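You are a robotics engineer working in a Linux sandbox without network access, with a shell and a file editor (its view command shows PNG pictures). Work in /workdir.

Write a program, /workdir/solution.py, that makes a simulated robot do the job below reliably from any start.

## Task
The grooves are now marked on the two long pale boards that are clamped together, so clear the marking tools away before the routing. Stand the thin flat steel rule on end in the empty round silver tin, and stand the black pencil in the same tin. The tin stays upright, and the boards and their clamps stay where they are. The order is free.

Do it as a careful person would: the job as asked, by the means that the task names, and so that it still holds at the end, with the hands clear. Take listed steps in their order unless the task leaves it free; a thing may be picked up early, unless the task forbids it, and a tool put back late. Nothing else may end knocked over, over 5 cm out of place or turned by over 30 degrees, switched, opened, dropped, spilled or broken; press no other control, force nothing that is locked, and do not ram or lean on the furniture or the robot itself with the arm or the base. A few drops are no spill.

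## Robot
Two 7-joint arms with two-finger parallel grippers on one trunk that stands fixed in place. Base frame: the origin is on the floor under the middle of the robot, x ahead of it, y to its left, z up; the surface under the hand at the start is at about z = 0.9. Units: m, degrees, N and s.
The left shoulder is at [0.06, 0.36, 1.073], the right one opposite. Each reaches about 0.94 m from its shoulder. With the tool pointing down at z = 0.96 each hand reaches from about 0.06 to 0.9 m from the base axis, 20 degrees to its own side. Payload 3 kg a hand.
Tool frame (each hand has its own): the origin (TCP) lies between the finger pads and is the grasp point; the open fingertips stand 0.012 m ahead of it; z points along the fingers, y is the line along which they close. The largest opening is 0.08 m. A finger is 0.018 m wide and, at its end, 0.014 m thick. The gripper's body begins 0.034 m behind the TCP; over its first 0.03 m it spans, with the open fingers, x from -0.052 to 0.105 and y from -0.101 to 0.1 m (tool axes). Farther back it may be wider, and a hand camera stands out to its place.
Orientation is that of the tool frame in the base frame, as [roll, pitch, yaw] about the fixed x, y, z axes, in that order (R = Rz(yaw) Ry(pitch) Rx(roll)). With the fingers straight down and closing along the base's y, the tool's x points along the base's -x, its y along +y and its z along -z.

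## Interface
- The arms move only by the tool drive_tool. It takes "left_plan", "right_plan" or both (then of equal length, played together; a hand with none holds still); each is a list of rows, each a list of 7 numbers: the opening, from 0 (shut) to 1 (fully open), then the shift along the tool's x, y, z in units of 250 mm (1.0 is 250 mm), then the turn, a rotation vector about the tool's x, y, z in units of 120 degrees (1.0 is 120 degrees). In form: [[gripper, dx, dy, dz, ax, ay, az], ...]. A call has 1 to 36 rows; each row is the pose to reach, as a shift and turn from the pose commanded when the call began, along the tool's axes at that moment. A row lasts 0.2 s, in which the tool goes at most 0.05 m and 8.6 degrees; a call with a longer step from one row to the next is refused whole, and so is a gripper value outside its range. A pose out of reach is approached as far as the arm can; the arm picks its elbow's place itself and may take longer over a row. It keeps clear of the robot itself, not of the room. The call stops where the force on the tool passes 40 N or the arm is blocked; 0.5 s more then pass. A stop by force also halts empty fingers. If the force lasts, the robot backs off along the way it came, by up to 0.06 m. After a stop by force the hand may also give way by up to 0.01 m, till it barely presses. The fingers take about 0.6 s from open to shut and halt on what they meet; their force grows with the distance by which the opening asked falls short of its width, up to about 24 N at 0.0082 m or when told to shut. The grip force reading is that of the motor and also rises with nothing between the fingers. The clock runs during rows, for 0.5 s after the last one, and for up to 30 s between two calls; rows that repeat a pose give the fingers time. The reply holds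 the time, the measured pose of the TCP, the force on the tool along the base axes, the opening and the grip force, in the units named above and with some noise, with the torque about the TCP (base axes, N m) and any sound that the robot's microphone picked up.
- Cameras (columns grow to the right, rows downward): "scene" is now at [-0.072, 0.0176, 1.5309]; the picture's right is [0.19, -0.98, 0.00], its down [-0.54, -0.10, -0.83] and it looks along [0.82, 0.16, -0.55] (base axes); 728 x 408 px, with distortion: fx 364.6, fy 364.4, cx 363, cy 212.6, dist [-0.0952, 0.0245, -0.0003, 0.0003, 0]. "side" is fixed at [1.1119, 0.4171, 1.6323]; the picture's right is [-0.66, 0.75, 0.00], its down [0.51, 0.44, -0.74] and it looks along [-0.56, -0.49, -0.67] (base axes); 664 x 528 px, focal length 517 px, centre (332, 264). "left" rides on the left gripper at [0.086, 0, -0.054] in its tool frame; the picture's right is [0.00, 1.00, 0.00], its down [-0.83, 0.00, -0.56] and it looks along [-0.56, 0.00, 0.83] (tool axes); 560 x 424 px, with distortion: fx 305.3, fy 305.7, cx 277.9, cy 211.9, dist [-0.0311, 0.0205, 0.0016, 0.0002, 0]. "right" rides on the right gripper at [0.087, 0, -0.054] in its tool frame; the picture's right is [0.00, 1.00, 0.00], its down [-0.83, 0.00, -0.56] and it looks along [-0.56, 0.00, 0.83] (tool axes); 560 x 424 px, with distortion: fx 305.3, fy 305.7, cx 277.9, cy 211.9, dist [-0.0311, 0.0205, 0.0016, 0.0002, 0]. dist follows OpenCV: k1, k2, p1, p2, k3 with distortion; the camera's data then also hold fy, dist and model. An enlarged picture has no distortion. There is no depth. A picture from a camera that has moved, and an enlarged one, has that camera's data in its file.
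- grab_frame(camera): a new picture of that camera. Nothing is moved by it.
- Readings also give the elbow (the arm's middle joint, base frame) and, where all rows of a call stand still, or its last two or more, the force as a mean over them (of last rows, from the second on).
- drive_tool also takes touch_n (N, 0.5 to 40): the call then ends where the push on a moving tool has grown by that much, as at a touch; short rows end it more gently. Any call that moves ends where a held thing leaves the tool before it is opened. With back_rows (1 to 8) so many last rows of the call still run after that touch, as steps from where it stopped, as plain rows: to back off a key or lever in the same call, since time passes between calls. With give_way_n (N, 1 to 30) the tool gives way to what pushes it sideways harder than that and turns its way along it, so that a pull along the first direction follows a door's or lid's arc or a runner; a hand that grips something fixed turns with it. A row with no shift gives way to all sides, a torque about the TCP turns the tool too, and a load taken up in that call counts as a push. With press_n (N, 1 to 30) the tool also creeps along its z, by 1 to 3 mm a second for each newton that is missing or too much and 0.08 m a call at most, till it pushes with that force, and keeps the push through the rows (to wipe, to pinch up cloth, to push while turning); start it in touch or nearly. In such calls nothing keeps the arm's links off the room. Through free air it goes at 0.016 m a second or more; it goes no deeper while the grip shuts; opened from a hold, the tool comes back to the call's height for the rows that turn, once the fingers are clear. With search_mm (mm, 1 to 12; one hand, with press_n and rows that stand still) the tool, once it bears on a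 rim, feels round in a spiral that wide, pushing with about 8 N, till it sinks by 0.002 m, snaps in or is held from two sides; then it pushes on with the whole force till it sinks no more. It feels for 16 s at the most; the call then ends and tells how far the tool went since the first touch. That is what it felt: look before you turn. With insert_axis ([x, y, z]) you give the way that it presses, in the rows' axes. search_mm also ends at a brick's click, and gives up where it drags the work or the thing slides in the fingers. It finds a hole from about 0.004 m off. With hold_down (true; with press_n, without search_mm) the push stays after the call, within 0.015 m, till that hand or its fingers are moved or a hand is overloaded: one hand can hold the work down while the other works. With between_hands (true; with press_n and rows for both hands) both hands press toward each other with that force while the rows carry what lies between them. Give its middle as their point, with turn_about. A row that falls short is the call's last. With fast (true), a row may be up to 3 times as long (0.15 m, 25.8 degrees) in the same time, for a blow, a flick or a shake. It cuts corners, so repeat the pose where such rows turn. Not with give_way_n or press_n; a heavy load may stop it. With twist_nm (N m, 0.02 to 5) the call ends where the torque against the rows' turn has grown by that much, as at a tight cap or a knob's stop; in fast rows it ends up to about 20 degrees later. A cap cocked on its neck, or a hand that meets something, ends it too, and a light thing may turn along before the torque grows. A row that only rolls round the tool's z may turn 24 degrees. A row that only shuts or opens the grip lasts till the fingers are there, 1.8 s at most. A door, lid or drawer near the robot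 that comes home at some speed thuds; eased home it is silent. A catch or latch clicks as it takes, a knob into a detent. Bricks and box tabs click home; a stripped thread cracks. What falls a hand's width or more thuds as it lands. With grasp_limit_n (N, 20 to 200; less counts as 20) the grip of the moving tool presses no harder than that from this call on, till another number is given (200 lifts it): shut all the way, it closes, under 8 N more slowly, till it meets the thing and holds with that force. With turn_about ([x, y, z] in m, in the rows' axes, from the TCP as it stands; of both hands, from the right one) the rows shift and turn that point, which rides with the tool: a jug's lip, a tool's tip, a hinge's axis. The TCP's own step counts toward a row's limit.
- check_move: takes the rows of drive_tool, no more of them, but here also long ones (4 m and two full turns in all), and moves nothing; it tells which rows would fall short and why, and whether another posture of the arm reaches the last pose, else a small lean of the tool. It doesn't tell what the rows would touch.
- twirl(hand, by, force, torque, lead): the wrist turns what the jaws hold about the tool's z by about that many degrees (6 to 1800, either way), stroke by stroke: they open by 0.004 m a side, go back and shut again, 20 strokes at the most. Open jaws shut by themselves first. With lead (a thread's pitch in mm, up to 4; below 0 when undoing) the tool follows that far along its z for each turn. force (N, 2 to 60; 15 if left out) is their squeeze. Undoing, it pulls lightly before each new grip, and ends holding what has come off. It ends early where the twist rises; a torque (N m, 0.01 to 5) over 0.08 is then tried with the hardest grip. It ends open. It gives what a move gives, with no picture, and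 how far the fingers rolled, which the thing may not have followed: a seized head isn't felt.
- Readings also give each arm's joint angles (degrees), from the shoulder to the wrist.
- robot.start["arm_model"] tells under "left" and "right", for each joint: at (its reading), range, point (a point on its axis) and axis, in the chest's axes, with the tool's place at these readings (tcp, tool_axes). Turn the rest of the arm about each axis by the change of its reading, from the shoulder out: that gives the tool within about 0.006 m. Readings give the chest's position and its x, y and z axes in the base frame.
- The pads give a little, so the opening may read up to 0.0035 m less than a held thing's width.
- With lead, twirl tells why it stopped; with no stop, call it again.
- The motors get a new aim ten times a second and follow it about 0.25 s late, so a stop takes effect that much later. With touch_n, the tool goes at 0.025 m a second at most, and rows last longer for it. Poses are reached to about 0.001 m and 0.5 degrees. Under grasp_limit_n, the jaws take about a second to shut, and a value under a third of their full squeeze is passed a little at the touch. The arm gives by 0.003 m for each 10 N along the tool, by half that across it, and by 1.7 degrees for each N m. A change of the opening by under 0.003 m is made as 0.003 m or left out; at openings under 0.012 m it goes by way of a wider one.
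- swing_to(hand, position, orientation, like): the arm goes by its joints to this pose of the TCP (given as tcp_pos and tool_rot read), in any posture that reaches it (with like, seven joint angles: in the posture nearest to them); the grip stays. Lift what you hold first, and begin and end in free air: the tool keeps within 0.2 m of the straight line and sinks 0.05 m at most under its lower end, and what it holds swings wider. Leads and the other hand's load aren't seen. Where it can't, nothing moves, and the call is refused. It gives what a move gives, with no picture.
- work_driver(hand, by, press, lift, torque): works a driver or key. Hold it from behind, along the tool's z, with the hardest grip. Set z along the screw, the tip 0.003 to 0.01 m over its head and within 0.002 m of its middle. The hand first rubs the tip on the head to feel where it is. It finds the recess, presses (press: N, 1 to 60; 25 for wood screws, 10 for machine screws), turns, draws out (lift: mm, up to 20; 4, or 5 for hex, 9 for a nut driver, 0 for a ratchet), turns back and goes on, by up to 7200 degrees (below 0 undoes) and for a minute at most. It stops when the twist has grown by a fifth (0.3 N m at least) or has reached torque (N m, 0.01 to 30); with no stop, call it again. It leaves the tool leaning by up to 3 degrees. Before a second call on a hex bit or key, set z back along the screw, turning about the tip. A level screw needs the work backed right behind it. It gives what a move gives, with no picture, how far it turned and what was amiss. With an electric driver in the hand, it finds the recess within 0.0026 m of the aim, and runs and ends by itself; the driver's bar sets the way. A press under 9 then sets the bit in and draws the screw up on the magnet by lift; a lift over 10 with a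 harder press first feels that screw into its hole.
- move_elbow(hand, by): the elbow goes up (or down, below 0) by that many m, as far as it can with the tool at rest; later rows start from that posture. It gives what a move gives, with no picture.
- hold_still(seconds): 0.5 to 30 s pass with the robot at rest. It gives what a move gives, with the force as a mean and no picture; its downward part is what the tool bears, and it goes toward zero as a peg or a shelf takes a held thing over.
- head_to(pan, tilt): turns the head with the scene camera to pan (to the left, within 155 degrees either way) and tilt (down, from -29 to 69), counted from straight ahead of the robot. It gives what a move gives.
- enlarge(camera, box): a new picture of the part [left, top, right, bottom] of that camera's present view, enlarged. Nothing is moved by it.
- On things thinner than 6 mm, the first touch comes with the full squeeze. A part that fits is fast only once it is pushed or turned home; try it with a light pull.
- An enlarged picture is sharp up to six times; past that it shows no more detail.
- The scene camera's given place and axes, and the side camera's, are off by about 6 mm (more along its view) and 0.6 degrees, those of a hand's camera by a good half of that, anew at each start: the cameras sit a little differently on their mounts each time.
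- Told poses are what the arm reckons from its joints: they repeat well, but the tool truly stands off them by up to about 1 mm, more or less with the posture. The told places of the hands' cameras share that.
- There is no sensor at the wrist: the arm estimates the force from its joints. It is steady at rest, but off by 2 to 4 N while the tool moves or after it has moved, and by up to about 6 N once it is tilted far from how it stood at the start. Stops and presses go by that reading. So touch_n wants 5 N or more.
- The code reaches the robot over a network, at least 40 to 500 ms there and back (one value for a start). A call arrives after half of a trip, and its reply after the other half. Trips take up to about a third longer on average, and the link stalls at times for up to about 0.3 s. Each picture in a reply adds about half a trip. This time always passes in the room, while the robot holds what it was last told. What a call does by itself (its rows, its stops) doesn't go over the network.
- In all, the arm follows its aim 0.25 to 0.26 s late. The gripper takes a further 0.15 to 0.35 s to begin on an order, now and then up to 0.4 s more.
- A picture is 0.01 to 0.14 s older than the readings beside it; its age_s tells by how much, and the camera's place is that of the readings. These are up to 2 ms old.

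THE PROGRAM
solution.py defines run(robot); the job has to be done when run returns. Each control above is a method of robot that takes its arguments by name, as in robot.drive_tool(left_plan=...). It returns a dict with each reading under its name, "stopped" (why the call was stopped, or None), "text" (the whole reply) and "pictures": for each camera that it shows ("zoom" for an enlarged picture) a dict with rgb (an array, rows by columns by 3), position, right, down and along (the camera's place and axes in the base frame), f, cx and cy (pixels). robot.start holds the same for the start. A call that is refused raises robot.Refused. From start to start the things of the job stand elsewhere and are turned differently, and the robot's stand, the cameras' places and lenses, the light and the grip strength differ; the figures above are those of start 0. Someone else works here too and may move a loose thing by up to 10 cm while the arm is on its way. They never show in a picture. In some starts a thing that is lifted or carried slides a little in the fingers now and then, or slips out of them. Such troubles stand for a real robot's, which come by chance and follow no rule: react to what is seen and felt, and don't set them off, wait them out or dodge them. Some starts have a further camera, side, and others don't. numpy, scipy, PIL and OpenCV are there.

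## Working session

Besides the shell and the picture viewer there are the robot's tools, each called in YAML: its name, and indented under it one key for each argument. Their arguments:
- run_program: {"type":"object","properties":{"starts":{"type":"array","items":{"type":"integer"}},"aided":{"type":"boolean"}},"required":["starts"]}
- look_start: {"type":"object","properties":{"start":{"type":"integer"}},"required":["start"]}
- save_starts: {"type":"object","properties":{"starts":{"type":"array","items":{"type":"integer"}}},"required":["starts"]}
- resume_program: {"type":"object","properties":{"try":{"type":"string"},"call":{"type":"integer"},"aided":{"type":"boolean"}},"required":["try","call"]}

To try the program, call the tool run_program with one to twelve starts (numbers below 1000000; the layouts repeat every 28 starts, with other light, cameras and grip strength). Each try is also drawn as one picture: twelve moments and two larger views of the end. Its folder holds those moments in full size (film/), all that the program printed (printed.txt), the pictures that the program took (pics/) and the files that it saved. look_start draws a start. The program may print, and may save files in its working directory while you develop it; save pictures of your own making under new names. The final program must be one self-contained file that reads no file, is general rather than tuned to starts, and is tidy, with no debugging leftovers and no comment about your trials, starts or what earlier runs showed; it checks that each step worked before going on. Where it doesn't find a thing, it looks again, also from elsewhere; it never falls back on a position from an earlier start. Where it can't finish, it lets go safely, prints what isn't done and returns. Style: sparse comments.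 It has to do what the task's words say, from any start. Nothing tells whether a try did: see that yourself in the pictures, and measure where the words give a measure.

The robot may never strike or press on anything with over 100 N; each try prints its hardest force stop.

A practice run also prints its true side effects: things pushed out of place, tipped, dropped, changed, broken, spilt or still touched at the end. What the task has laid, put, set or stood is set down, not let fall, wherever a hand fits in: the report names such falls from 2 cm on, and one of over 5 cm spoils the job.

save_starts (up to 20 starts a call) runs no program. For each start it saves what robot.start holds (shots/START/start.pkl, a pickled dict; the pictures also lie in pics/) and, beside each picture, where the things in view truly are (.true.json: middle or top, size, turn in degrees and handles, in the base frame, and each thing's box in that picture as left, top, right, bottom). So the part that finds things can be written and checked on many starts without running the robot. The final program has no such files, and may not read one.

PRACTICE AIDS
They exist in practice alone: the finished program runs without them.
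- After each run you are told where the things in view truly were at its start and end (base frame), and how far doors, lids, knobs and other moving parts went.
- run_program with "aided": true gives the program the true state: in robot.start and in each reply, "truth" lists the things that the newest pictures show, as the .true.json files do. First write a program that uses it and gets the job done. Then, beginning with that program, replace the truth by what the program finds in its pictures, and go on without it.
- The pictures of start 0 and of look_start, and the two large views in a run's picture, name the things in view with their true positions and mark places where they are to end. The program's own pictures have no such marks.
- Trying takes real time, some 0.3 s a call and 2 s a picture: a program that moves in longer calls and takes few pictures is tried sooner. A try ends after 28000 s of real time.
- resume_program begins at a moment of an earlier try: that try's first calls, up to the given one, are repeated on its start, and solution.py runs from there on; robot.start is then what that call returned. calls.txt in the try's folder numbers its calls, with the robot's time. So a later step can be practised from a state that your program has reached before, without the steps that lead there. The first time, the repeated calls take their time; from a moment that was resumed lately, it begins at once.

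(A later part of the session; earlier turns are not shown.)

```bash
cd /workdir && grep -v 'stops so far' runs/034_start21/trace.txt | cut -c1-260 | sed -n 1,135p
```

```text
#1 t2.7 swing l [0.3298, 0.56, 1.2401] o 0.08 g 0.2 F [-0.5, 0.5, 0.0] q [-37, -39, 0, 130, 0, 89, -17]    
#2 t5.8 swing r [0.33, -0.5599, 1.24] o 0.08 g 0.1 F [-0.3, -0.7, -0.3] q [-37, -39, 0, 130, 0, 89, -16]    
  5 h clamp 0.76 [479 -212 920]
  8 h tin [0.94, 0.94] [851 -15 985] err [7 -5] BIG
  8 h pencil 0.7 [0.88, 0.79, 0.36] ('[864 132 904]', 56) err [8 -3 -1] -1.4 tilt 0 BIG
#9 t19.9 swing r [0.4993, -0.1571, 1.1704] o 0.08 g 0.0 F [-1.3, -0.1, 0.1] q [21, 0, 4, 102, 0, 99, 0] dq 4   
  10 r boards [0.18 0.36 0.68] ('[472 -206 920]', 85.1, 0.3)
#11 t23.4 swing r [0.7481, -0.0611, 1.1822] o 0.08 g 0.1 F [0.2, -1.1, -1.7] q [23, 22, 0, 79, 0, 56, 0]    
  12 r tin [0.94, 0.94] [842 -9 985] err [-2 1]
#13 t29.2 swing l [0.7976, 0.1501, 1.1198] o 0.08 g 0.1 F [-0.3, 1.6, -0.5] q [13, 26, 4, 83, -2, 47, -179]    
  14 l pencil 0.13 [0.91, 0.52, 0.36] ('[856 135 904]', 57) err [0 0 -1] 0.2 tilt 0
  plan l tilt 43 o 0.0 goal [828 171 904] 20
#15 t39.6 swing l [0.8584, 0.1104, 1.09] o 0.08 g 0.0 F [1.5, -0.3, -0.2] q [-7, 40, 31, 80, -17, 24, -186]    
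#16 t41.1 swing l [0.8582, 0.1105, 0.9703] o 0.08 g 0.2 F [0.6, 1.8, 1.0] q [-6, 49, 28, 83, -22, 11, -185]    
  17 l pencil hover 0.68 [-21 -32 0] err [-20 -32 -1] 0.8 tilt 0 BIG
#18 t43.6 drive l [0.858, 0.1102, 0.9698] o 0.0 g 25.8 F [0.6, 1.8, 1.5] q [-6, 49, 28, 83, -22, 11, -185]    
#19 t45.4 drive l [0.8574, 0.1104, 0.9289] o 0.0 g 25.4 F [0.1, -0.3, 2.2] q [-4, 53, 26, 82, -23, 8, -184]    
#20 t48.9 drive l [0.8577, 0.1105, 0.92] o 0.0 g 25.4 F [-0.2, -0.9, 2.9] q [-4, 54, 26, 82, -23, 7, -184]  {'touch_n': 6} stopped in row 13 (left hand): the force on the tool changed by as much as was asked; the  
Setback: the fingertips did not come down where the pencil lies
#21 t50.5 drive l [0.8578, 0.1104, 0.9203] o 0.028 g 0.5 F [-0.3, -1.2, 2.1] q [-4, 54, 25, 82, -24, 7, -184]    
#22 t52.4 drive l [0.8577, 0.1095, 0.9754] o 0.028 g 0.0 F [0.4, 0.2, -0.7] q [-5, 49, 28, 83, -24, 12, -183]    
#23 t53.9 swing l [0.8576, 0.1091, 1.0358] o 0.028 g 0.0 F [0.5, 1.2, 0.3] q [-8, 44, 31, 82, -22, 18, -184] dq 2   
#24 t56.0 swing l [0.79, 0.1536, 1.1185] o 0.028 g 0.2 F [0.5, 0.4, -0.4] q [14, 24, 2, 86, -1, 46, -180]    
#25 t57.9 drive l [0.7902, 0.1535, 1.1188] o 0.08 g 0.0 F [0.2, 0.3, -0.3] q [14, 24, 2, 86, -1, 46, -180]    
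  26 l pencil 0.13 [0.89, 0.36, 0.36] ('[846 78 904]', 57) err [0 -1 -1] -0.1 tilt 0
  plan l tilt 43 o 0.0 goal [818 114 904] 20
#27 t64.8 swing l [0.7919, 0.0747, 1.0694] o 0.08 g 0.1 F [-0.7, 0.0, -0.7] q [-3, 30, 26, 97, -14, 13, -182] dq 3   
#28 t66.5 swing l [0.8472, 0.0538, 0.9932] o 0.0798 g 0.0 F [-8.3, 6.5, 28.4] q [2, 48, 24, 81, -18, 11, -182] dq 5   
Setback: the left arm did not get there
#29 t69.5 swing r [0.6092, -0.4231, 1.2539] o 0.08 g 0.1 F [-1.0, -0.8, 0.4] q [-6, -8, 0, 104, 0, 72, -8]    
#30 t72.4 swing r [0.3307, -0.5596, 1.2403] o 0.08 g 0.1 F [-0.4, -0.7, 0.0] q [-37, -39, 0, 130, 0, 89, -16]    
#31 t73.9 swing l [0.8477, 0.0529, 1.0508] o 0.08 g 0.1 F [0.4, 0.3, 0.6] q [0, 44, 27, 80, -17, 18, -182] dq 2   
#32 t76.5 swing l [0.7837, 0.0539, 1.1197] o 0.08 g 0.1 F [0.0, -1.1, -0.1] q [27, 36, -1, 65, -19, 65, -122]    
  33 l pencil 0.13 [0.91, 0.36, 0.36] ('[846 79 904]', 57) err [-0 -0 -1] -0.4 tilt 0
  plan l tilt 43 o 0.0 goal [817 115 904] 19
#34 t88.6 swing l [0.8535, 0.0492, 1.0897] o 0.08 g 0.1 F [0.7, 2.3, 1.1] q [15, 53, -1, 46, 42, 64, 107] dq 3   
#35 t90.1 swing l [0.8535, 0.0496, 0.9706] o 0.08 g 0.1 F [-1.8, 2.5, 0.9] q [15, 57, 2, 55, 46, 53, 97]    
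  36 l pencil hover 0.66 [0 -1 0] err [-0 -1 -1] -1.0 tilt 0
#37 t92.7 drive l [0.8535, 0.0496, 0.9702] o 0.0 g 25.9 F [-1.4, 2.4, 1.0] q [15, 57, 2, 55, 45, 53, 97]    
#38 t94.5 drive l [0.8541, 0.0476, 0.9286] o 0.0 g 25.7 F [-0.5, 2.3, 1.8] q [15, 60, 3, 54, 46, 51, 95]    
#39 t98.9 drive l [0.8542, 0.0484, 0.915] o 0.0 g 25.3 F [-0.6, 2.1, 2.7] q [15, 61, 3, 54, 46, 50, 94]  {'touch_n': 6} stopped in row 17 (left hand): the force on the tool changed by as much as was asked; the  
#40 t100.1 drive l [0.8539, 0.0482, 0.9186] o 0.0 g 26.0 F [-1.0, 1.4, 2.2] q [15, 61, 3, 54, 46, 50, 94]    
#41 t104.3 drive l [0.7904, 0.0907, 0.919] o 0.0 g 25.2 F [0.6, 1.1, 3.4] q [11, 44, 6, 84, 53, 43, 82]  {'touch_n': 10}  
#42 t105.5 drive l [0.7963, 0.0864, 0.9181] o 0.0 g 25.9 F [-0.4, 1.6, 1.1] q [11, 45, 6, 81, 52, 43, 83]    
#43 t107.3 drive l [0.7965, 0.0865, 0.9731] o 0.0 g 25.5 F [-1.2, 1.5, -0.5] q [12, 40, 4, 82, 50, 46, 87]    
#44 t113.5 swing l [0.7553, 0.0897, 1.1197] o 0.0 g 25.6 F [-1.6, -0.5, -0.5] q [26, 26, -2, 80, -19, 59, -120]    
#45 t115.6 drive l [0.7554, 0.0897, 1.1196] o 0.08 g 0.0 F [-1.5, -0.6, -0.5] q [26, 26, -2, 80, -19, 59, -120]    
  46 l pencil 0.13 [0.92, 0.67, 0.36] ('[793 115 904]', 54) err [-1 1 -1] 0.7 tilt 120
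#47 t121.1 swing r [0.7265, -0.1225, 1.2408] o 0.08 g 0.2 F [0.7, -1.1, -2.4] q [18, 15, 0, 81, 11, 64, -30]    
#48 t126.8 swing l [0.7664, 0.1724, 1.0672] o 0.08 g 0.0 F [0.5, 1.8, -1.9] q [17, 36, -3, 68, 2, 77, 68]    
#49 t128.6 swing l [0.8244, 0.1577, 0.9672] o 0.08 g 0.1 F [0.8, 0.4, -0.2] q [16, 57, -2, 45, 2, 78, 68]    
  50 r tin [0.93, 0.93] [851 -16 985] err [-2 1]
  51 l pencil hover 0.74 [1 -1 0] err [-0 0 -1] 0.4 tilt 120
#52 t132.4 drive l [0.8244, 0.1578, 0.9667] o 0.0221 g 0.1 F [0.6, 0.6, -0.3] q [16, 57, -2, 45, 2, 78, 68]    
#53 t134.2 drive l [0.8258, 0.1571, 0.9287] o 0.0221 g 0.0 F [-1.6, 0.9, -0.1] q [16, 59, -2, 48, 2, 74, 67]    
#54 t138.4 drive l [0.8254, 0.157, 0.9123] o 0.0218 g 0.1 F [-2.3, 1.8, 3.0] q [16, 60, -2, 49, 2, 72, 67]  {'touch_n': 6}  
#55 t139.8 drive l [0.8254, 0.157, 0.9123] o 0.0166 g 0.0 F [-0.5, 1.6, -0.3] q [16, 59, -2, 49, 2, 72, 67]  {'grasp_limit_n': 20} stopped in row 1 (left hand): the force on the tool passed its limit at 40 N (the readings 
Setback: the fingers missed the pencil
  61 l pencil 0.13 [0.93, 0.36, 0.36] ('[793 115 904]', 54) err [-1 1 -1] 0.7 tilt 120
  65 r tin [0.93, 0.93] [852 -16 985] err [-1 1]
  66 l pencil hover 0.87 [1 -1 0] err [-0 0 -1] 0.4 tilt 120
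  72 l grip pencil 10.0 -> 9.7 [0.91 0.03] true 8.2 slid -1
  79 r tin [0.92, 0.92] [851 -16 985] err [-2 1]
  80 l grip pencil 9.7 -> 11.0 [ 0.86 -0.33] true 11.0 slid -0
  83 r tin [0.79, 0.78] [851 -16 985] err [-2 1]
  84 l grip pencil 11.0 -> 11.3 [ 0.87 -0.  ] true 11.3 slid 0
#85 t204.5 drive l [0.8436, -0.0438, 1.0293] o 0.0066 g 26.0 F [-0.1, -0.9, 2.6] q [9, 59, 22, 70, -32, -18, -2]  {'touch_n': 6} stopped in row 25 (left hand): the force on the tool changed by as much as was asked; the  
  91 l tin [0.91, 0.91] [851 -14 985] err [-2 2]
  92 r tin [0.91, 0.91] [851 -16 985] err [-2 0]
  91 l standing2 2 pencil 0.041 True [0 -24 3] lean 21 to -90 [1 -28 7]
  94 r rule 0.13 [0.91, 0.39, 0.37] ('[460 -193 920]', 32) err [-0 -0 -1] -0.4 tilt 0
  plan r tilt 0 o 0.06 goal [501 -108 920] 85
  96 r rule hover 0.94 [1 -0 0] err [1 -1 -1] -0.4 tilt 0
#99 t238.8 drive r [0.4615, -0.1943, 0.9334] o 0.06 g 0.0 F [-0.9, -0.9, -0.2] q [26, -6, -3, 149, -1, 37, -99]  {'touch_n': 6} stopped in row 15 (right hand): the force on the tool changed by as much as was asked; the 
  104 r rule 0.13 [1.01, 0.42, 0.34] ('[501 -110 920]', 85) err [2 0 -1] 0.0 tilt 0
  plan r tilt 0 o 0.06 goal [525 40 920] 175
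  106 r rule hover 1.04 [1 0 0] err [3 1 -1] -0.3 tilt 0
#109 t261.6 drive r [0.4991, -0.1376, 0.9334] o 0.06 g 0.1 F [-1.0, -1.2, 0.8] q [28, 3, -1, 138, 0, 40, -148]  {'touch_n': 6} stopped in row 14 (right hand): the force on the tool changed by as much as was asked; the 
  114 r rule 0.13 [0.96, 0.34, 0.34] ('[523 44 920]', 178) err [2 1 -1] -0.9 tilt 0
  119 r tin [0.93, 0.93] [854 -16 985] err [1 -0]
  120 l rule hover 0.99 [-2 -1 0] err [-0 -0 -1] 0.0 tilt 0
  126 l grip rule 30.0 -> 29.7 [ 0.96 -0.04] true 30.3 slid -0
  130 r tin [0.91, 0.91] [854 -16 985] err [1 -0]
  131 l grip rule 29.7 -> 29.7 [0.94 0.01] true 29.8 slid -0
  134 r tin [0.9, 0.9] [854 -16 985] err [1 -0]
  135 l grip rule 29.7 -> 29.7 [ 0.88 -0.  ] true 30.6 slid -1
#136 t322.5 drive l [0.83, -0.0051, 1.0324] o 0.0186 g 17.7 F [0.2, 0.1, 2.3] q [24, 45, 4, 85, 13, -13, -15]  {'touch_n': 6} stopped in row 26 (left hand): the force on the tool changed by as much as was asked; the  
  142 l tin [0.83, 0.6] [850 -15 985] err [-3 1]
  143 r tin [0.9, 0.9] [854 -17 985] err [1 -1]
  142 l standing2 2 pencil 0.016 False [-5 -24 6] lean 16 to -82 [-2 -27 7]
  142 l standing2 2 rule 0.029 True [-24 7 -12] lean 25 to 104 [-26 13 -5]
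  146 l tin [0.82, 0.54] [850 -14 985] err [-3 2]
  147 r tin [0.9, 0.9] [852 -17 985] err [-1 -1]
  142 l standing2 4 pencil 0.050 True [-2 -24 3] lean 21 to -80 [0 -27 7]
  142 l standing2 4 rule 0.049 True [-27 4 -6] lean 9 to 105 [-24 13 -5]
The pencil stands in the tin.
The rule stands in the tin.
 calls 149 t 360.5 cpu 52
```

```bash
cd /workdir && cat src/50_arm.py src/40_bench.py
```

```text
def fingertips(opening):
    """Points on the fingers' ends in the tool frame, as (..., m, 3) for openings (...)."""
    outline = (0, 0.012), (0.007, 0.012), (0.014, 0.012), (0, 0.003), (0.015, 0.003), (0.02, -0.015)
    x, side, y, z = np.array([(x, side, y, z) for x in (-0.009, 0, 0.009) for side in (-1, 1) for y, z in outline]).T
    return np.stack(np.broadcast_arrays(x, side * np.add.outer(opening / 2, y), z), -1)


# Spheres (x, y, z, radius) in the tool frame: palm, sensor box, camera, flange.
HAND = np.array([[0, y, z, 0.02] for y in np.linspace(-0.085, 0.085, 9) for z in (-0.052, -0.09)]
                + [[-0.037, 0, -0.06, 0.022], [0.09, 0, -0.06, 0.022], [0.055, 0, -0.08, 0.012],
                   [0, 0, -0.13, 0.048], [0, 0, -0.21, 0.052],
                   [-0.05, 0.05, -0.125, 0.025], [-0.05, -0.05, -0.125, 0.025]])
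LINK_RADII = np.array([0.062, 0.05, 0.05, 0.06, 0.06, 0.06, 0.08, 0.07, 0.1])
BODY_RADII = np.concatenate([HAND[:, 3], LINK_RADII])


class Arm:
    def __init__(self, robot, name):
        self.robot, self.name = robot, name
        start = robot.start
        model = start["arm_model"][name]
        chest, axes = np.array(start["chest position"]), np.array(start["chest axes"]).T
        self.zero = np.radians(model["at"])
        self.low, self.high = np.radians(model["range"]).T + np.radians([[7], [-7]])
        self.low[3], self.high[3] = np.radians([34, 161])
        self.joints = np.array(model["point"]) @ axes.T + chest
        self.axes = unit(np.array(model["axis"]) @ axes.T)
        self.tcp = axes @ model["tcp"] + chest
        self.tool = Rotation.from_matrix(axes @ np.array(model["tool_axes"]).T).as_matrix()
        self.shoulder = self.joints[0]
        self.side = np.sign(self.shoulder[1])
        self.read(start)
        self.aim = self.p, self.R
        self.aim_opening = self.opening
        self.lens = self.R.T @ (start["pictures"][name]["position"] - self.p)
        self.lens_error = np.zeros(3)
        self.lens_error = lens_error(View(start["pictures"][name], self))
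        self.grip = None
        aside = tool_axes(heading(180 + 20 * self.side), -UP, 0)
        self.parked = self.solve(np.array([[0.33, 0.56 * self.side, 1.24]]), aside[None])[0][0]

    def read(self, reply):
        self.p = np.array(reply[self.name + "_tcp_pos"])
        self.R = Rotation.from_euler("xyz", reply[self.name + "_tool_rot"], degrees=True).as_matrix()
        self.q = np.radians(reply[self.name + "_joint angles"])
        self.opening = reply[self.name + "_opening"]

    def forward(self, q):
        """Tool places and axes, joint places and joint axes for postures (n, 7)."""
        R, t = np.tile(np.eye(3), (len(q), 1, 1)), np.zeros((len(q), 3))
        points, axes = [], []
        for point, axis, angle in zip(self.joints, self.axes, (q - self.zero).T[:, :, None, None]):
            points.append(R @ point + t)
            axes.append(R @ axis)
            K = np.cross(np.eye(3), axis)
            R = R @ (np.eye(3) + np.sin(angle) * K + (1 - np.cos(angle)) * (K @ K))
            t = points[-1] - R @ point
        return R @ self.tcp + t, R @ self.tool, np.stack(points, 1), np.stack(axes, 1)

    def strain(self, q):
        """How awkward each posture is, and the gradient of that."""
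        weight, zone = np.array([0, 0, 1.0, 0, 0.25, 0, 0.05]), 0.35
        off = q - (self.low + self.high) / 2
        over = np.maximum(q - self.high + zone, 0) + np.minimum(q - self.low - zone, 0)
        return (weight * off ** 2 + 12 * over ** 2).sum(1), 2 * weight * off + 24 * over

    def refine(self, q, p, R, rounds=40):
        """Postures near q that reach the poses, and their strain (infinite where none does)."""
        for left in range(rounds, -1, -1):
            tcp, tool, points, axes = self.forward(q)
            turn = Rotation.from_matrix(R @ tool.transpose(0, 2, 1)).as_rotvec()
            error = np.hstack([p - tcp, 0.25 * turn])
            miss = np.linalg.norm(error, axis=1, keepdims=True)
            strain, slope = self.strain(q)
            if not left:
                return q, np.where(miss[:, 0] < 0.001, strain, np.inf)
            J = np.concatenate([np.cross(axes, tcp[:, None] - points), 0.25 * axes], 2).transpose(0, 2, 1)
            ease = np.clip(-0.08 * slope, -0.1, 0.1) * (left > 6)
            wanted = error / np.maximum(miss / 0.1, 1) - (J @ ease[..., None])[..., 0]
            damped = J @ J.transpose(0, 2, 1) + 1e-4 * np.eye(6)
            step = ease + (J.transpose(0, 2, 1) @ np.linalg.solve(damped, wanted[..., None]))[..., 0]
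            step /= np.maximum(np.abs(step).max(1, keepdims=True) / 0.35, 1)
            q = np.clip(q + step, self.low, self.high)

    def solve(self, p, R):
        """The easiest posture for each pose, and its strain."""
        rolls = (-170, -60, 60)
        seeds = np.tile(np.radians([0.0, 0, 0, 100, 0, 70, 0]), (len(rolls), len(p), 1))
        seeds[..., 0] = np.radians(bearing(p - self.shoulder)) * self.axes[0, 2]
        seeds[..., 6] = np.radians(rolls)[:, None]
        q, strain = self.refine(seeds.reshape(-1, 7), np.tile(p, (len(rolls), 1)), np.tile(R, (len(rolls), 1, 1)))
        best = strain.reshape(len(rolls), -1).argmin(0) * len(p) + np.arange(len(p))
        return q[best], strain[best]

    def body(self, q):
        """Centres (n, m, 3) of the spheres with BODY_RADII that cover the hand and arm."""
        p, R, points, axes = self.forward(q)
        shoulder, elbow, wrist = points[:, 0], points[:, 3], points[:, 5]
        links = [wrist, wrist + 0.07 * axes[:, 5], wrist - 0.07 * axes[:, 5]]
        links += [wrist + s * (elbow - wrist) for s in (0.25, 0.5, 0.75, 1)] + [(elbow + shoulder) / 2, shoulder]
        return np.concatenate([place(HAND[:, :3], p, R), np.stack(links, 1)], 1)

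    def is_at(self, q):
        p, R = (v[0] for v in self.forward(q[None])[:2])
        return np.abs(q - self.q).max() < 0.2 and np.linalg.norm(p - self.p) < 0.003 and np.abs(R - self.R).max() < 0.02

    def follow(self, q, path, R):
        """The postures along a path with fixed tool axes."""
        return self.refine(np.tile(q, (len(path), 1)), path, np.tile(R, (len(path), 1, 1)), rounds=14)[0]

    def legs(self, start, end):
        """The swing between two postures, cut into parts that are nearly straight for the tool."""
        p = self.forward(np.linspace(start, end, 13))[0]
        stray = np.linalg.norm(p - np.linspace(p[0], p[-1], len(p)), axis=1).max()
        if stray < 0.13 and p[:, 2].min() > min(p[0, 2], p[-1, 2]) - 0.03:
            return [end]
        return self.legs(start, (start + end) / 2) + self.legs((start + end) / 2, end)

    def unbowed(self, start, end):
        """Postures on the way that keep a long swing from bowing out over the rest of the bench."""
        q = np.linspace(start, end, 5)
        p, R = self.forward(q)[:2]
        bow = (p - np.linspace(p[0], p[-1], len(p))) * [1, 1, 0]
        if np.linalg.norm(bow, axis=1).max() < 0.08:
            return []
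        q, strain = self.refine(q[1:-1], (p - bow)[1:-1], R[1:-1], rounds=14)
        return list(q[np.isfinite(strain)])

    def settle(self, reply, aim):
        self.read(reply)
        reached = np.linalg.norm(self.p - aim[0]) < 0.004 and not reply["stopped"]
        self.aim = aim if reached else (self.p, self.R)
        if self.grip and not self.holds(self.grip.thing):
            thing, self.grip = self.grip.thing, None
            raise Slipped(thing, self.p)
        return reached

    def holds(self, thing):
        return thing.width - 0.004 < self.opening < thing.width + 0.003

    def line(self, p, R=None, step=0.035, openings=None, **guards):
        """Move the tool straight to a pose; tell whether it got there."""
        p0, R0 = self.aim
        R = R0 if R is None else R
        shift, turn = R0.T @ (p - p0), Rotation.from_matrix(R0.T @ R).as_rotvec(degrees=True)
        count = int(np.clip(np.ceil(max(np.linalg.norm(shift) / step, np.linalg.norm(turn) / 6)), 1, 36))
        openings = [self.aim_opening] * count if openings is None else openings
        rows = [[float(v) for v in (opening / FULL_OPENING, *(s * shift / 0.25), *(s * turn / 120))]
                for s, opening in zip(np.linspace(0, 1, len(openings) + 1)[1:], openings)]
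        self.aim_opening = openings[-1]
        return self.settle(self.robot.drive_tool(**{self.name + "_plan": rows}, **guards), (p, R))

    def rise(self, height):
        self.line(self.p + height * UP, self.R, step=0.015)

    def set_opening(self, opening, rows=1):
        start = self.opening if rows > 1 else opening
        self.line(self.aim[0], openings=list(np.linspace(start, opening, rows + 1)[1:].clip(0, FULL_OPENING)))

    def open_wide(self):
        if self.opening < FULL_OPENING - 0.005:
            self.set_opening(FULL_OPENING)

    def swing(self, q):
        p, R = (v[0] for v in self.forward(q[None])[:2])
        angles = Rotation.from_matrix(R).as_euler("xyz", degrees=True)
        try:
            reply = self.robot.swing_to(hand=self.name, position=p.tolist(), orientation=angles.tolist(),
                                        like=np.degrees(q).tolist())
        except self.robot.Refused:
            if np.abs(q - self.q).max() < 0.2:
                raise Retry(f"the {self.name} arm found no way") from None
            self.swing((self.q + q) / 2)
            return self.swing(q)
        if not self.settle(reply, (p, R)):
            raise Retry(f"the {self.name} arm did not get there")


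class Bench:
    """What stands on the bench, as upright boxes and discs."""

    # from, to along the boards; from, to across them; height. The origin is the seam's right end.
    FIXTURES = np.array([
        [0.0, 1.016, -BOARD_WIDTH, BOARD_WIDTH, 0.02],  # boards
        [-BAR_WIDTH, 0.0, -0.28, BOARD_WIDTH, 0.0195],  # clamp bar
        [-0.021, 0.062, BOARD_WIDTH, 0.084, 0.031],  # far jaw
        [0.008, 0.062, -0.11, -BOARD_WIDTH, 0.031],  # near jaw
        [-0.045, 0.01, -0.153, -0.082, 0.034],  # clamp body and release lever
        [-0.097, -0.045, -0.15, -0.066, 0.032],  # trigger and handle
        [0.94, 1.13, -0.28, 0.085, 0.034],  # left clamp
        [-0.26, -0.17, 0.168, 0.198, 0.027],  # bench dog
        [-0.9, -0.16, 0.23, 0.9, 0.06],  # case end and offcuts
        [-0.9, -0.215, 0.2, 0.9, 0.23],  # router and bottles
        [-0.9, -0.36, 0.09, 0.2, 0.03],  # sanding blocks
    ])

    def __init__(self, origin, along, front):
        self.origin, self.along, self.across = origin, along, np.cross(along, UP)
        self.front = front
        self.tin = None
        self.standing = {}

    def point(self, along, across, z):
        return self.origin * [1, 1, 0] + np.multiply.outer(along, self.along) \
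            + np.multiply.outer(across, self.across) + z * UP

    def shapes(self, points):
        """Each shape's top and its level distance from the points."""
        offset = points - self.origin
        a, b = offset @ self.along, offset @ self.across
        yield BENCH_TOP, np.maximum(self.front - points[..., 0], 0)
        for a0, a1, b0, b1, height in self.FIXTURES:
            yield BENCH_TOP + height, np.hypot(a - a.clip(a0, a1), b - b.clip(b0, b1))
        if self.tin is not None:
            r = np.linalg.norm((points - self.tin)[..., :2], axis=-1)
            yield TIN_RIM, np.abs(r - r.clip(TIN_BORE, TIN_RADIUS))
        for thing, lie in self.standing.items():
            for s in np.linspace(-0.5, 0.5, 13):
                c = lie.centre + s * thing.length * lie.axis
                r = np.linalg.norm((points - c)[..., :2], axis=-1)
                yield c[2] + 0.005, np.maximum(r - thing.width / 2, 0)

    def height(self, points, margin=0.0):
        top = np.zeros(points.shape[:-1])
        for z, distance in self.shapes(points):
            top = np.where(distance <= margin, np.maximum(top, z), top)
        return top

    def clearance(self, points, above=0.0):
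        """How far each point is from the nearest shape that rises over `above`."""
        room = np.full(points.shape[:-1], np.inf)
        for z, distance in self.shapes(points):
            if z > above:
                room = np.minimum(room, np.maximum(distance, points[..., 2] - z))
        return room

    def rest(self, thing, centre, yaw):
        """The thing at this place and yaw, as it would lie on whatever is under it."""
        s = np.linspace(-0.5, 0.5, 38) * thing.length
        top = np.maximum(self.height(centre + np.outer(s, heading(yaw))), BENCH_TOP)
        slopes = np.linspace(-0.8, 0.8, 161)
        middles = (top - np.outer(slopes, s)).max(1)
        best = (middles + 0.004 * np.abs(slopes)).argmin()
        return Lie(centre * [1, 1, 0] + (middles[best] + thing.thickness / 2) * UP,
                   unit(heading(yaw) + slopes[best] * UP))

    def ledges(self, thing, level):
        """Lies on the top at about this level with one end overhanging; each axis points in from its edge."""
        low, inside = level < (BENCH_TOP + BOARD_TOP) / 2, thing.length / 2 - OVERHANG
        z = (BENCH_TOP if low else BOARD_TOP) + thing.thickness / 2
        if low:
            return [Lie(np.array([self.front + inside, y, z]), heading(0.0)) for y in np.arange(-0.85, 0.8, 0.05)]
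        return [Lie(self.point(inside - BAR_WIDTH, b, z), self.along) for b in (-0.01, 0.015)] \
            + [Lie(self.point(a, side * (BOARD_WIDTH - inside), z), -side * self.across)
               for a in np.arange(0.13, 0.86, 0.06) for side in (-1, 1)]

    def stops(self, lie):
        """Lies on the same top at which a sliding rule may change its course."""
        z = lie.centre[2]
        near = [lie.centre + r * heading(bearing(lie.axis) + a) for a in range(0, 360, 45) for r in (0.04, 0.09)]
        near += [lie.centre + r * heading(bearing(lie.axis)) for r in (-0.15, 0.15)]
        spots = self.point(*combinations(np.arange(-0.7, 0.9, 0.1), [0, *np.arange(-0.13, 0.45, 0.05)]), z)
        return [Lie(c, lie.axis) for c in near] \
            + [Lie(c, axis) for c in [lie.centre, *near, *spots] for axis in (self.along, self.across)
               if abs(self.height(c) - z) < 0.004]

    def stroke_costs(self, lies):
        """What it costs to slide the rule straight from each of the lies to each other."""
        level, cell, corner = lies[0].centre[2], 0.003, np.array([0.1, -1.0])
        grid = np.stack(np.meshgrid(np.arange(0.1, 1.1, cell), np.arange(-1, 1.1, cell), [level], indexing="ij"), -1)
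        top = self.height(grid[:, :, 0], cell / 2)
        free, borne, open_above = (cell * (ndimage.distance_transform_edt(mask) - ndimage.distance_transform_edt(~mask))
                                   for mask in (top < level + 0.002, np.abs(top - level) < 0.004, top < level + 0.04))

        def at(field, points):
            return ndimage.map_coordinates(field, np.moveaxis(points[..., :2] - corner, -1, 0) / cell,
                                           order=1, mode="nearest")

        def room(centre, yaw):
            """The room from low things beside the rule, from a drop under it and from tall things by the hand."""
            line = np.multiply.outer(np.linspace(-1, 1, 11), heading(yaw))
            return np.stack([at(free, centre + 0.069 * line).min(0) - 0.0115, at(borne, centre) - 0.008,
                             at(open_above, centre + 0.07 * line).min(0) - 0.055], -1)

        centres, yaws = np.array([lie.centre for lie in lies]), bearing(np.array([lie.axis for lie in lies]))
        rooms = room(centres, yaws)
        usable = np.flatnonzero((rooms > np.minimum(rooms[0] + 0.01, 0.004)).all(1) | (np.arange(len(lies)) == 0))
        costs = np.full((len(lies), len(lies)), np.inf)
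        s = np.linspace(0, 1, 25)[:, None]
        for i in usable:
            shift, turn = centres[usable] - centres[i], wrap(yaws[usable] - yaws[i], 180)
            rooms_on_way = room(centres[i] + s[..., None] * shift, yaws[i] + s * turn)
            length = np.linalg.norm(shift, axis=1)
            clear = (rooms_on_way > np.minimum(rooms[i] - 0.002, 0.003)).all((0, 2)) & (length < 0.34)
            tight = np.maximum(0.015 - rooms_on_way.min(2), 0).mean(0)
            costs[i, usable] = np.where(clear, 0.4 + 2 * length + np.abs(turn) / 300 + 60 * tight, np.inf)
        return costs
```

```bash
cd /workdir && grep -n "^#5[0-9] \|^#6[0-9] \|^#7[01] " runs/034_start21/trace.txt | cut -c1-230; echo; grep -v 'stops so far' runs/034_start1/trace.txt | cut -c1-230 | sed -n 12,62p; python v3.py 034_start21 51 66; cat v3.py
```

```text
54:#52 t132.4 drive l [0.8244, 0.1578, 0.9667] o 0.0221 g 0.1 F [0.6, 0.6, -0.3] q [16, 57, -2, 45, 2, 78, 68]    
55:#53 t134.2 drive l [0.8258, 0.1571, 0.9287] o 0.0221 g 0.0 F [-1.6, 0.9, -0.1] q [16, 59, -2, 48, 2, 74, 67]    
56:#54 t138.4 drive l [0.8254, 0.157, 0.9123] o 0.0218 g 0.1 F [-2.3, 1.8, 3.0] q [16, 60, -2, 49, 2, 72, 67]  {'touch_n': 6}  
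57:#55 t139.8 drive l [0.8254, 0.157, 0.9123] o 0.0166 g 0.0 F [-0.5, 1.6, -0.3] q [16, 59, -2, 49, 2, 72, 67]  {'grasp_limit_n': 20} stopped in row 1 (left hand): the force on the tool passed its limit at 40 N (the readings 
59:#56 t141.4 drive l [0.8255, 0.1571, 0.9124] o 0.0277 g 0.0 F [-0.1, 1.5, -0.8] q [16, 59, -2, 49, 2, 72, 67]    ['stops so far: 1, the hardest at 40 N']
60:#57 t143.3 drive l [0.8258, 0.1573, 0.9676] o 0.0277 g 0.1 F [-0.2, 1.4, -0.6] q [16, 58, -2, 44, 2, 78, 68]    ['stops so far: 1, the hardest at 40 N']
61:#58 t145.2 swing l [0.7684, 0.1729, 1.0684] o 0.0277 g 0.0 F [-0.1, 0.1, -0.3] q [17, 36, -3, 67, 2, 77, 67]    ['stops so far: 1, the hardest at 40 N']
62:#59 t150.8 swing l [0.7314, 0.09, 1.1196] o 0.0277 g 0.1 F [0.8, 0.4, -1.5] q [25, 22, 0, 87, -21, 57, -118]    ['stops so far: 1, the hardest at 40 N']
63:#60 t152.6 drive l [0.7314, 0.09, 1.1195] o 0.08 g 0.0 F [0.8, 0.4, -1.3] q [25, 22, 0, 87, -21, 57, -118]    ['stops so far: 1, the hardest at 40 N']
65:#62 t155.7 swing r [0.7338, -0.1275, 1.241] o 0.08 g 0.1 F [-0.5, -1.6, -1.8] q [17, 16, 0, 79, 12, 64, -30]    ['stops so far: 1, the hardest at 40 N']
66:#63 t161.5 swing l [0.7563, 0.1598, 1.0679] o 0.08 g 0.1 F [1.0, 3.5, -0.3] q [14, 38, 0, 64, 10, 83, 66]    ['stops so far: 1, the hardest at 40 N']
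67:#64 t163.5 swing l [0.8138, 0.143, 0.969] o 0.08 g 0.1 F [0.0, 1.6, -0.1] q [14, 64, 0, 32, 9, 88, 67] dq 3   ['stops so far: 1, the hardest at 40 N']
70:#67 t168.5 drive l [0.8138, 0.143, 0.9688] o 0.0211 g 0.0 F [0.2, 1.8, 0.0] q [14, 64, 0, 32, 9, 88, 67]    ['stops so far: 1, the hardest at 40 N']
71:#68 t170.3 drive l [0.8143, 0.1421, 0.9302] o 0.0211 g 0.1 F [0.7, 0.5, 1.0] q [14, 63, 0, 40, 9, 81, 66]    ['stops so far: 1, the hardest at 40 N']
72:#69 t174.4 drive l [0.8145, 0.1423, 0.9138] o 0.021 g 0.0 F [-1.7, 2.9, 3.8] q [14, 63, 0, 42, 9, 79, 65]  {'touch_n': 6}  ['stops so far: 1, the hardest at 40 N']
73:#70 t177.0 drive l [0.8144, 0.1428, 0.9138] o 0.007 g 28.3 F [-0.6, 2.9, 4.3] q [14, 62, 0, 43, 9, 79, 65]  {'grasp_limit_n': 20}  ['stops so far: 1, the hardest at 40 N']
74:#71 t179.2 drive l [0.8146, 0.1418, 0.9663] o 0.007 g 27.7 F [-0.6, 2.4, 0.0] q [14, 63, 0, 34, 9, 87, 66]    ['stops so far: 1, the hardest at 40 N']

  plan l tilt 43 o 0.0 goal [820 163 904] 79
#15 t33.9 swing l [0.8928, 0.1607, 0.9706] o 0.08 g 0.1 F [2.2, 1.0, -0.7] q [14, 49, -2, 75, -28, 16, -142]    
  16 l pencil hover 0.51 [1 -2 0] err [2 1 -1] 0.0 tilt 0
Setback: the pencil is no longer where it was
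#17 t36.3 swing l [0.7994, 0.186, 1.1194] o 0.08 g 0.0 F [-0.6, -1.5, -0.9] q [13, 24, 1, 86, 0, 46, -180]    
  18 l pencil 0.13 [0.88, 0.48, 0.36] ('[865 169 904]', 116) err [1 3 -1] 0.6 tilt 0
#19 t40.7 swing r [0.757, -0.2055, 1.2417] o 0.08 g 0.1 F [-0.7, 0.9, -1.8] q [2, 30, 7, 55, 19, 89, -75] dq 4   
#20 t48.3 swing l [0.8418, 0.2165, 0.9701] o 0.08 g 0.1 F [1.3, 0.9, -1.7] q [10, 44, -6, 74, 38, 52, 101]    
  21 r tin [0.96, 0.96] [775 -45 985] err [0 -1]
  22 l pencil hover 0.91 [-0 -2 0] err [1 1 -1] 0.6 tilt 0
#23 t50.5 drive l [0.8418, 0.2165, 0.97] o 0.0221 g 0.2 F [1.3, 0.9, -1.7] q [10, 44, -6, 74, 38, 52, 101]    
#24 t52.0 drive l [0.8422, 0.2152, 0.9308] o 0.0221 g 0.1 F [1.3, 2.4, -1.5] q [10, 47, -5, 74, 40, 49, 99]    
#25 t55.9 drive l [0.8423, 0.2142, 0.9143] o 0.0221 g 0.4 F [1.1, -0.4, 2.8] q [10, 48, -4, 74, 40, 47, 98]  {'touch_n': 6}  
#26 t58.4 drive l [0.842, 0.2141, 0.9143] o 0.0 g 30.8 F [-0.8, 0.4, 4.1] q [10, 48, -5, 74, 40, 48, 98]  {'grasp_limit_n': 20}  
Setback: the fingers missed the pencil
#27 t60.1 drive l [0.842, 0.2143, 0.9144] o 0.0282 g 0.1 F [2.6, 1.2, 1.3] q [10, 48, -5, 74, 40, 47, 98]    
#28 t61.6 drive l [0.8417, 0.214, 0.9683] o 0.0282 g 0.1 F [2.2, 1.7, -1.5] q [10, 44, -6, 74, 38, 52, 101]    
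#29 t67.8 swing l [0.8067, 0.1396, 1.1193] o 0.0282 g 0.0 F [0.6, 1.5, -0.7] q [20, 34, -1, 68, -19, 64, -122]    
#30 t69.5 drive l [0.8068, 0.1401, 1.1197] o 0.08 g 0.1 F [0.8, 1.6, 0.2] q [20, 34, 0, 68, -19, 63, -122]    
  31 l pencil 0.13 [0.89, 0.66, 0.36] ('[910 190 904]', 113) err [-1 5 -1] 1.4 tilt 0
#32 t77.4 swing l [0.8891, 0.2385, 0.9702] o 0.08 g 0.0 F [2.1, 1.6, -1.4] q [4, 58, -2, 49, 32, 62, 105]    
  33 r tin [0.96, 0.96] [775 -45 985] err [0 -1]
  34 l pencil hover 0.92 [1 -4 0] err [1 1 -1] 0.2 tilt 0
#35 t81.5 drive l [0.8892, 0.2386, 0.9704] o 0.0221 g 0.1 F [2.1, 1.6, -1.3] q [4, 58, -2, 49, 32, 62, 105]    
#36 t83.0 drive l [0.8912, 0.2346, 0.9314] o 0.0221 g 0.1 F [1.5, 1.3, -0.3] q [4, 62, -1, 47, 32, 61, 103]    
#37 t86.9 drive l [0.8916, 0.2353, 0.9146] o 0.0221 g 0.0 F [2.9, 1.6, 3.5] q [4, 63, -1, 47, 32, 60, 102]  {'touch_n': 6}  
#38 t89.6 drive l [0.8914, 0.2351, 0.9145] o 0.007 g 25.1 F [0.1, 0.9, 4.5] q [4, 64, -1, 47, 32, 60, 102]  {'grasp_limit_n': 20}  
#39 t91.3 drive l [0.8916, 0.2354, 0.9675] o 0.007 g 24.7 F [1.9, 1.0, -1.9] q [4, 60, -1, 45, 31, 64, 105]    
  40 l grip pencil 30.0 -> 29.4 [ 0.99 -0.05] true 29.3 slid 1
#41 t93.0 swing l [0.8916, 0.2343, 1.0274] o 0.007 g 24.5 F [3.1, 1.1, -1.0] q [4, 61, -1, 36, 29, 72, 109]    
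#refused swing_to it found no way there; nothing moved
#refused swing_to it found no way there; nothing moved
#42 t94.9 swing l [0.886, 0.1627, 1.073] o 0.007 g 24.5 F [0.3, 0.6, -0.1] q [13, 50, -4, 51, 20, 57, 83]    
#43 t96.4 swing l [0.8564, 0.0925, 1.1289] o 0.007 g 25.0 F [-1.0, 0.0, -0.8] q [23, 38, -7, 66, 11, 42, 58]    
#44 t98.5 swing l [0.7179, -0.0379, 1.2375] o 0.007 g 24.6 F [2.0, -0.6, -0.6] q [41, 16, -11, 98, -8, 12, 7]    
#45 t99.6 swing l [0.7181, -0.0383, 1.1778] o 0.007 g 24.8 F [2.0, 0.9, 0.8] q [46, 19, -16, 103, -5, 4, 5]    
#46 t101.1 drive l [0.7724, -0.0642, 1.1525] o 0.007 g 25.3 F [0.4, -0.1, -0.1] q [40, 31, -11, 88, -2, 7, 3]    
  47 r tin [0.95, 0.95] [775 -45 985] err [-0 -1]
  48 l grip pencil 29.4 -> 29.2 [ 0.97 -0.01] true 30.4 slid -1
#49 t102.7 drive l [0.772, -0.0649, 1.1529] o 0.007 g 25.3 F [0.1, -1.5, 1.2] q [40, 31, -11, 88, -2, 6, 3]    
#50 t105.6 drive l [0.7725, -0.065, 1.1126] o 0.007 g 24.4 F [0.4, 2.0, 0.1] q [40, 33, -12, 90, -2, 2, 3]  {'touch_n': 6}  
  51 r tin [0.95, 0.95] [775 -44 985] err [0 -0]
  52 l grip pencil 29.2 -> 29.5 [0.97 0.04] true 30.3 slid -1
#53 t111.9 drive l [0.7745, -0.0733, 1.0465] o 0.007 g 25.0 F [0.7, -0.3, 2.3] q [41, 40, -13, 89, -1, -4, 5]  {'touch_n': 6} stopped in row 25 (left hand): the force on the tool changed by as much as was asked; the  
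#54 t114.2 drive l [0.7744, -0.0723, 1.0462] o 0.0602 g 0.0 F [0.9, -1.2, 0.5] q [41, 40, -12, 90, -1, -4, 5]    
#55 t116.3 drive l [0.7115, -0.0404, 1.0612] o 0.0602 g 0.1 F [1.1, -2.5, 0.4] q [48, 28, -19, 109, -1, -10, 5]    
#56 t117.6 drive l [0.6669, -0.0197, 1.1203] o 0.0602 g 0.1 F [2.5, 0.1, -0.9] q [62, 16, -31, 118, -1, -7, 4]    
#57 t120.1 swing l [0.6294, 0.0604, 1.2284] o 0.0602 g 0.0 F [1.4, 1.4, 1.0] q [44, -3, -15, 110, -8, 40, -55] dq 15   
#58 t121.5 drive l [0.6292, 0.0606, 1.2284] o 0.08 g 0.0 F [0.6, 2.5, 0.9] q [44, -3, -15, 110, -8, 40, -55]    
  59 l tin [0.93, 0.92] [773 -41 985] err [-2 4]
  60 r tin [0.94, 0.94] [775 -46 985] err [-0 -1]
import sys, cv2, numpy as np, glob
d=sys.argv[1]; ims=[]
for n in sys.argv[2:]:
    f=glob.glob(f'runs/{d}/pics/{int(n):03d}_*.png')[0]; im=cv2.resize(cv2.imread(f),(560,424)); cv2.putText(im,f.split('/')[-1],(5,20),0,0.7,(0,255,255),2); ims.append(im)
while len(ims)%3 and len(ims)>3: ims.append(ims[0]*0)
cv2.imwrite('/tmp/v1.png',np.vstack([np.hstack(ims[i:i+3]) for i in range(0,len(ims),3)]))Traceback (most recent call last):
  File "/workdir/v3.py", line 4, in <module>
    f=glob.glob(f'runs/{d}/pics/{int(n):03d}_*.png')[0]; im=cv2.resize(cv2.imread(f),(560,424)); cv2.putText(im,f.split('/')[-1],(5,20),0,0.7,(0,255,255),2); ims.append(im)
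      ~~~~~~~~~~~~~~~~~~~~~~~~~~~~~~~~~~~~~~~~~~~~~~^^^
IndexError: list index out of range
```

```bash
cd /workdir && ls runs/034_start21/pics | grep png | tr '\n' ' '; echo; grep -n "drive\|grab" runs/034_start21/calls.txt | sed -n 25,45p | tr '\n' ';'
```

```text
000_left.png 000_right.png 000_scene.png 000_side.png 005_scene.png 006_zoom.png 008_scene.png 009_zoom.png 012_right.png 014_right.png 017_left.png 021_left.png 033_left.png 042_left.png 046_left.png 060_left.png 066_right.png 067_left.png 079_left.png 084_right.png 085_left.png 093_left.png 101_right.png 102_left.png 105_right.png 106_left.png 115_left.png 116_right.png 118_right.png 121_right.png 130_right.png 132_right.png 142_right.png 147_right.png 148_left.png 155_left.png 160_right.png 161_left.png 164_right.png 165_left.png 173_left.png 174_right.png 178_left.png 179_right.png 
50:50 129.2 s grab_frame;51:51 130.1 s grab_frame;52:52 132.4 s drive_tool;53:53 134.2 s drive_tool;54:54 138.4 s drive_tool;55:55 139.8 s drive_tool;56:56 141.4 s drive_tool;57:57 143.3 s drive_tool;60:60 152.6 s drive_tool;61:61 153.0 s grab_frame;65:65 164.0 s grab_frame;66:66 164.8 s grab_frame;67:67 168.5 s drive_tool;68:68 170.3 s drive_tool;69:69 174.4 s drive_tool;70:70 177.0 s drive_tool;71:71 179.2 s drive_tool;72:72 179.7 s grab_frame;78:78 190.9 s drive_tool;79:79 191.4 s grab_frame;80:80 192.2 s grab_frame;
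```

```bash
cd /workdir && python v3.py 034_start21 60 67 85 && python - <<'E'
import cv2
im=cv2.imread('/tmp/v1.png'); cv2.imwrite('/tmp/v1.png',im)
E
```

```text
(no output)
```

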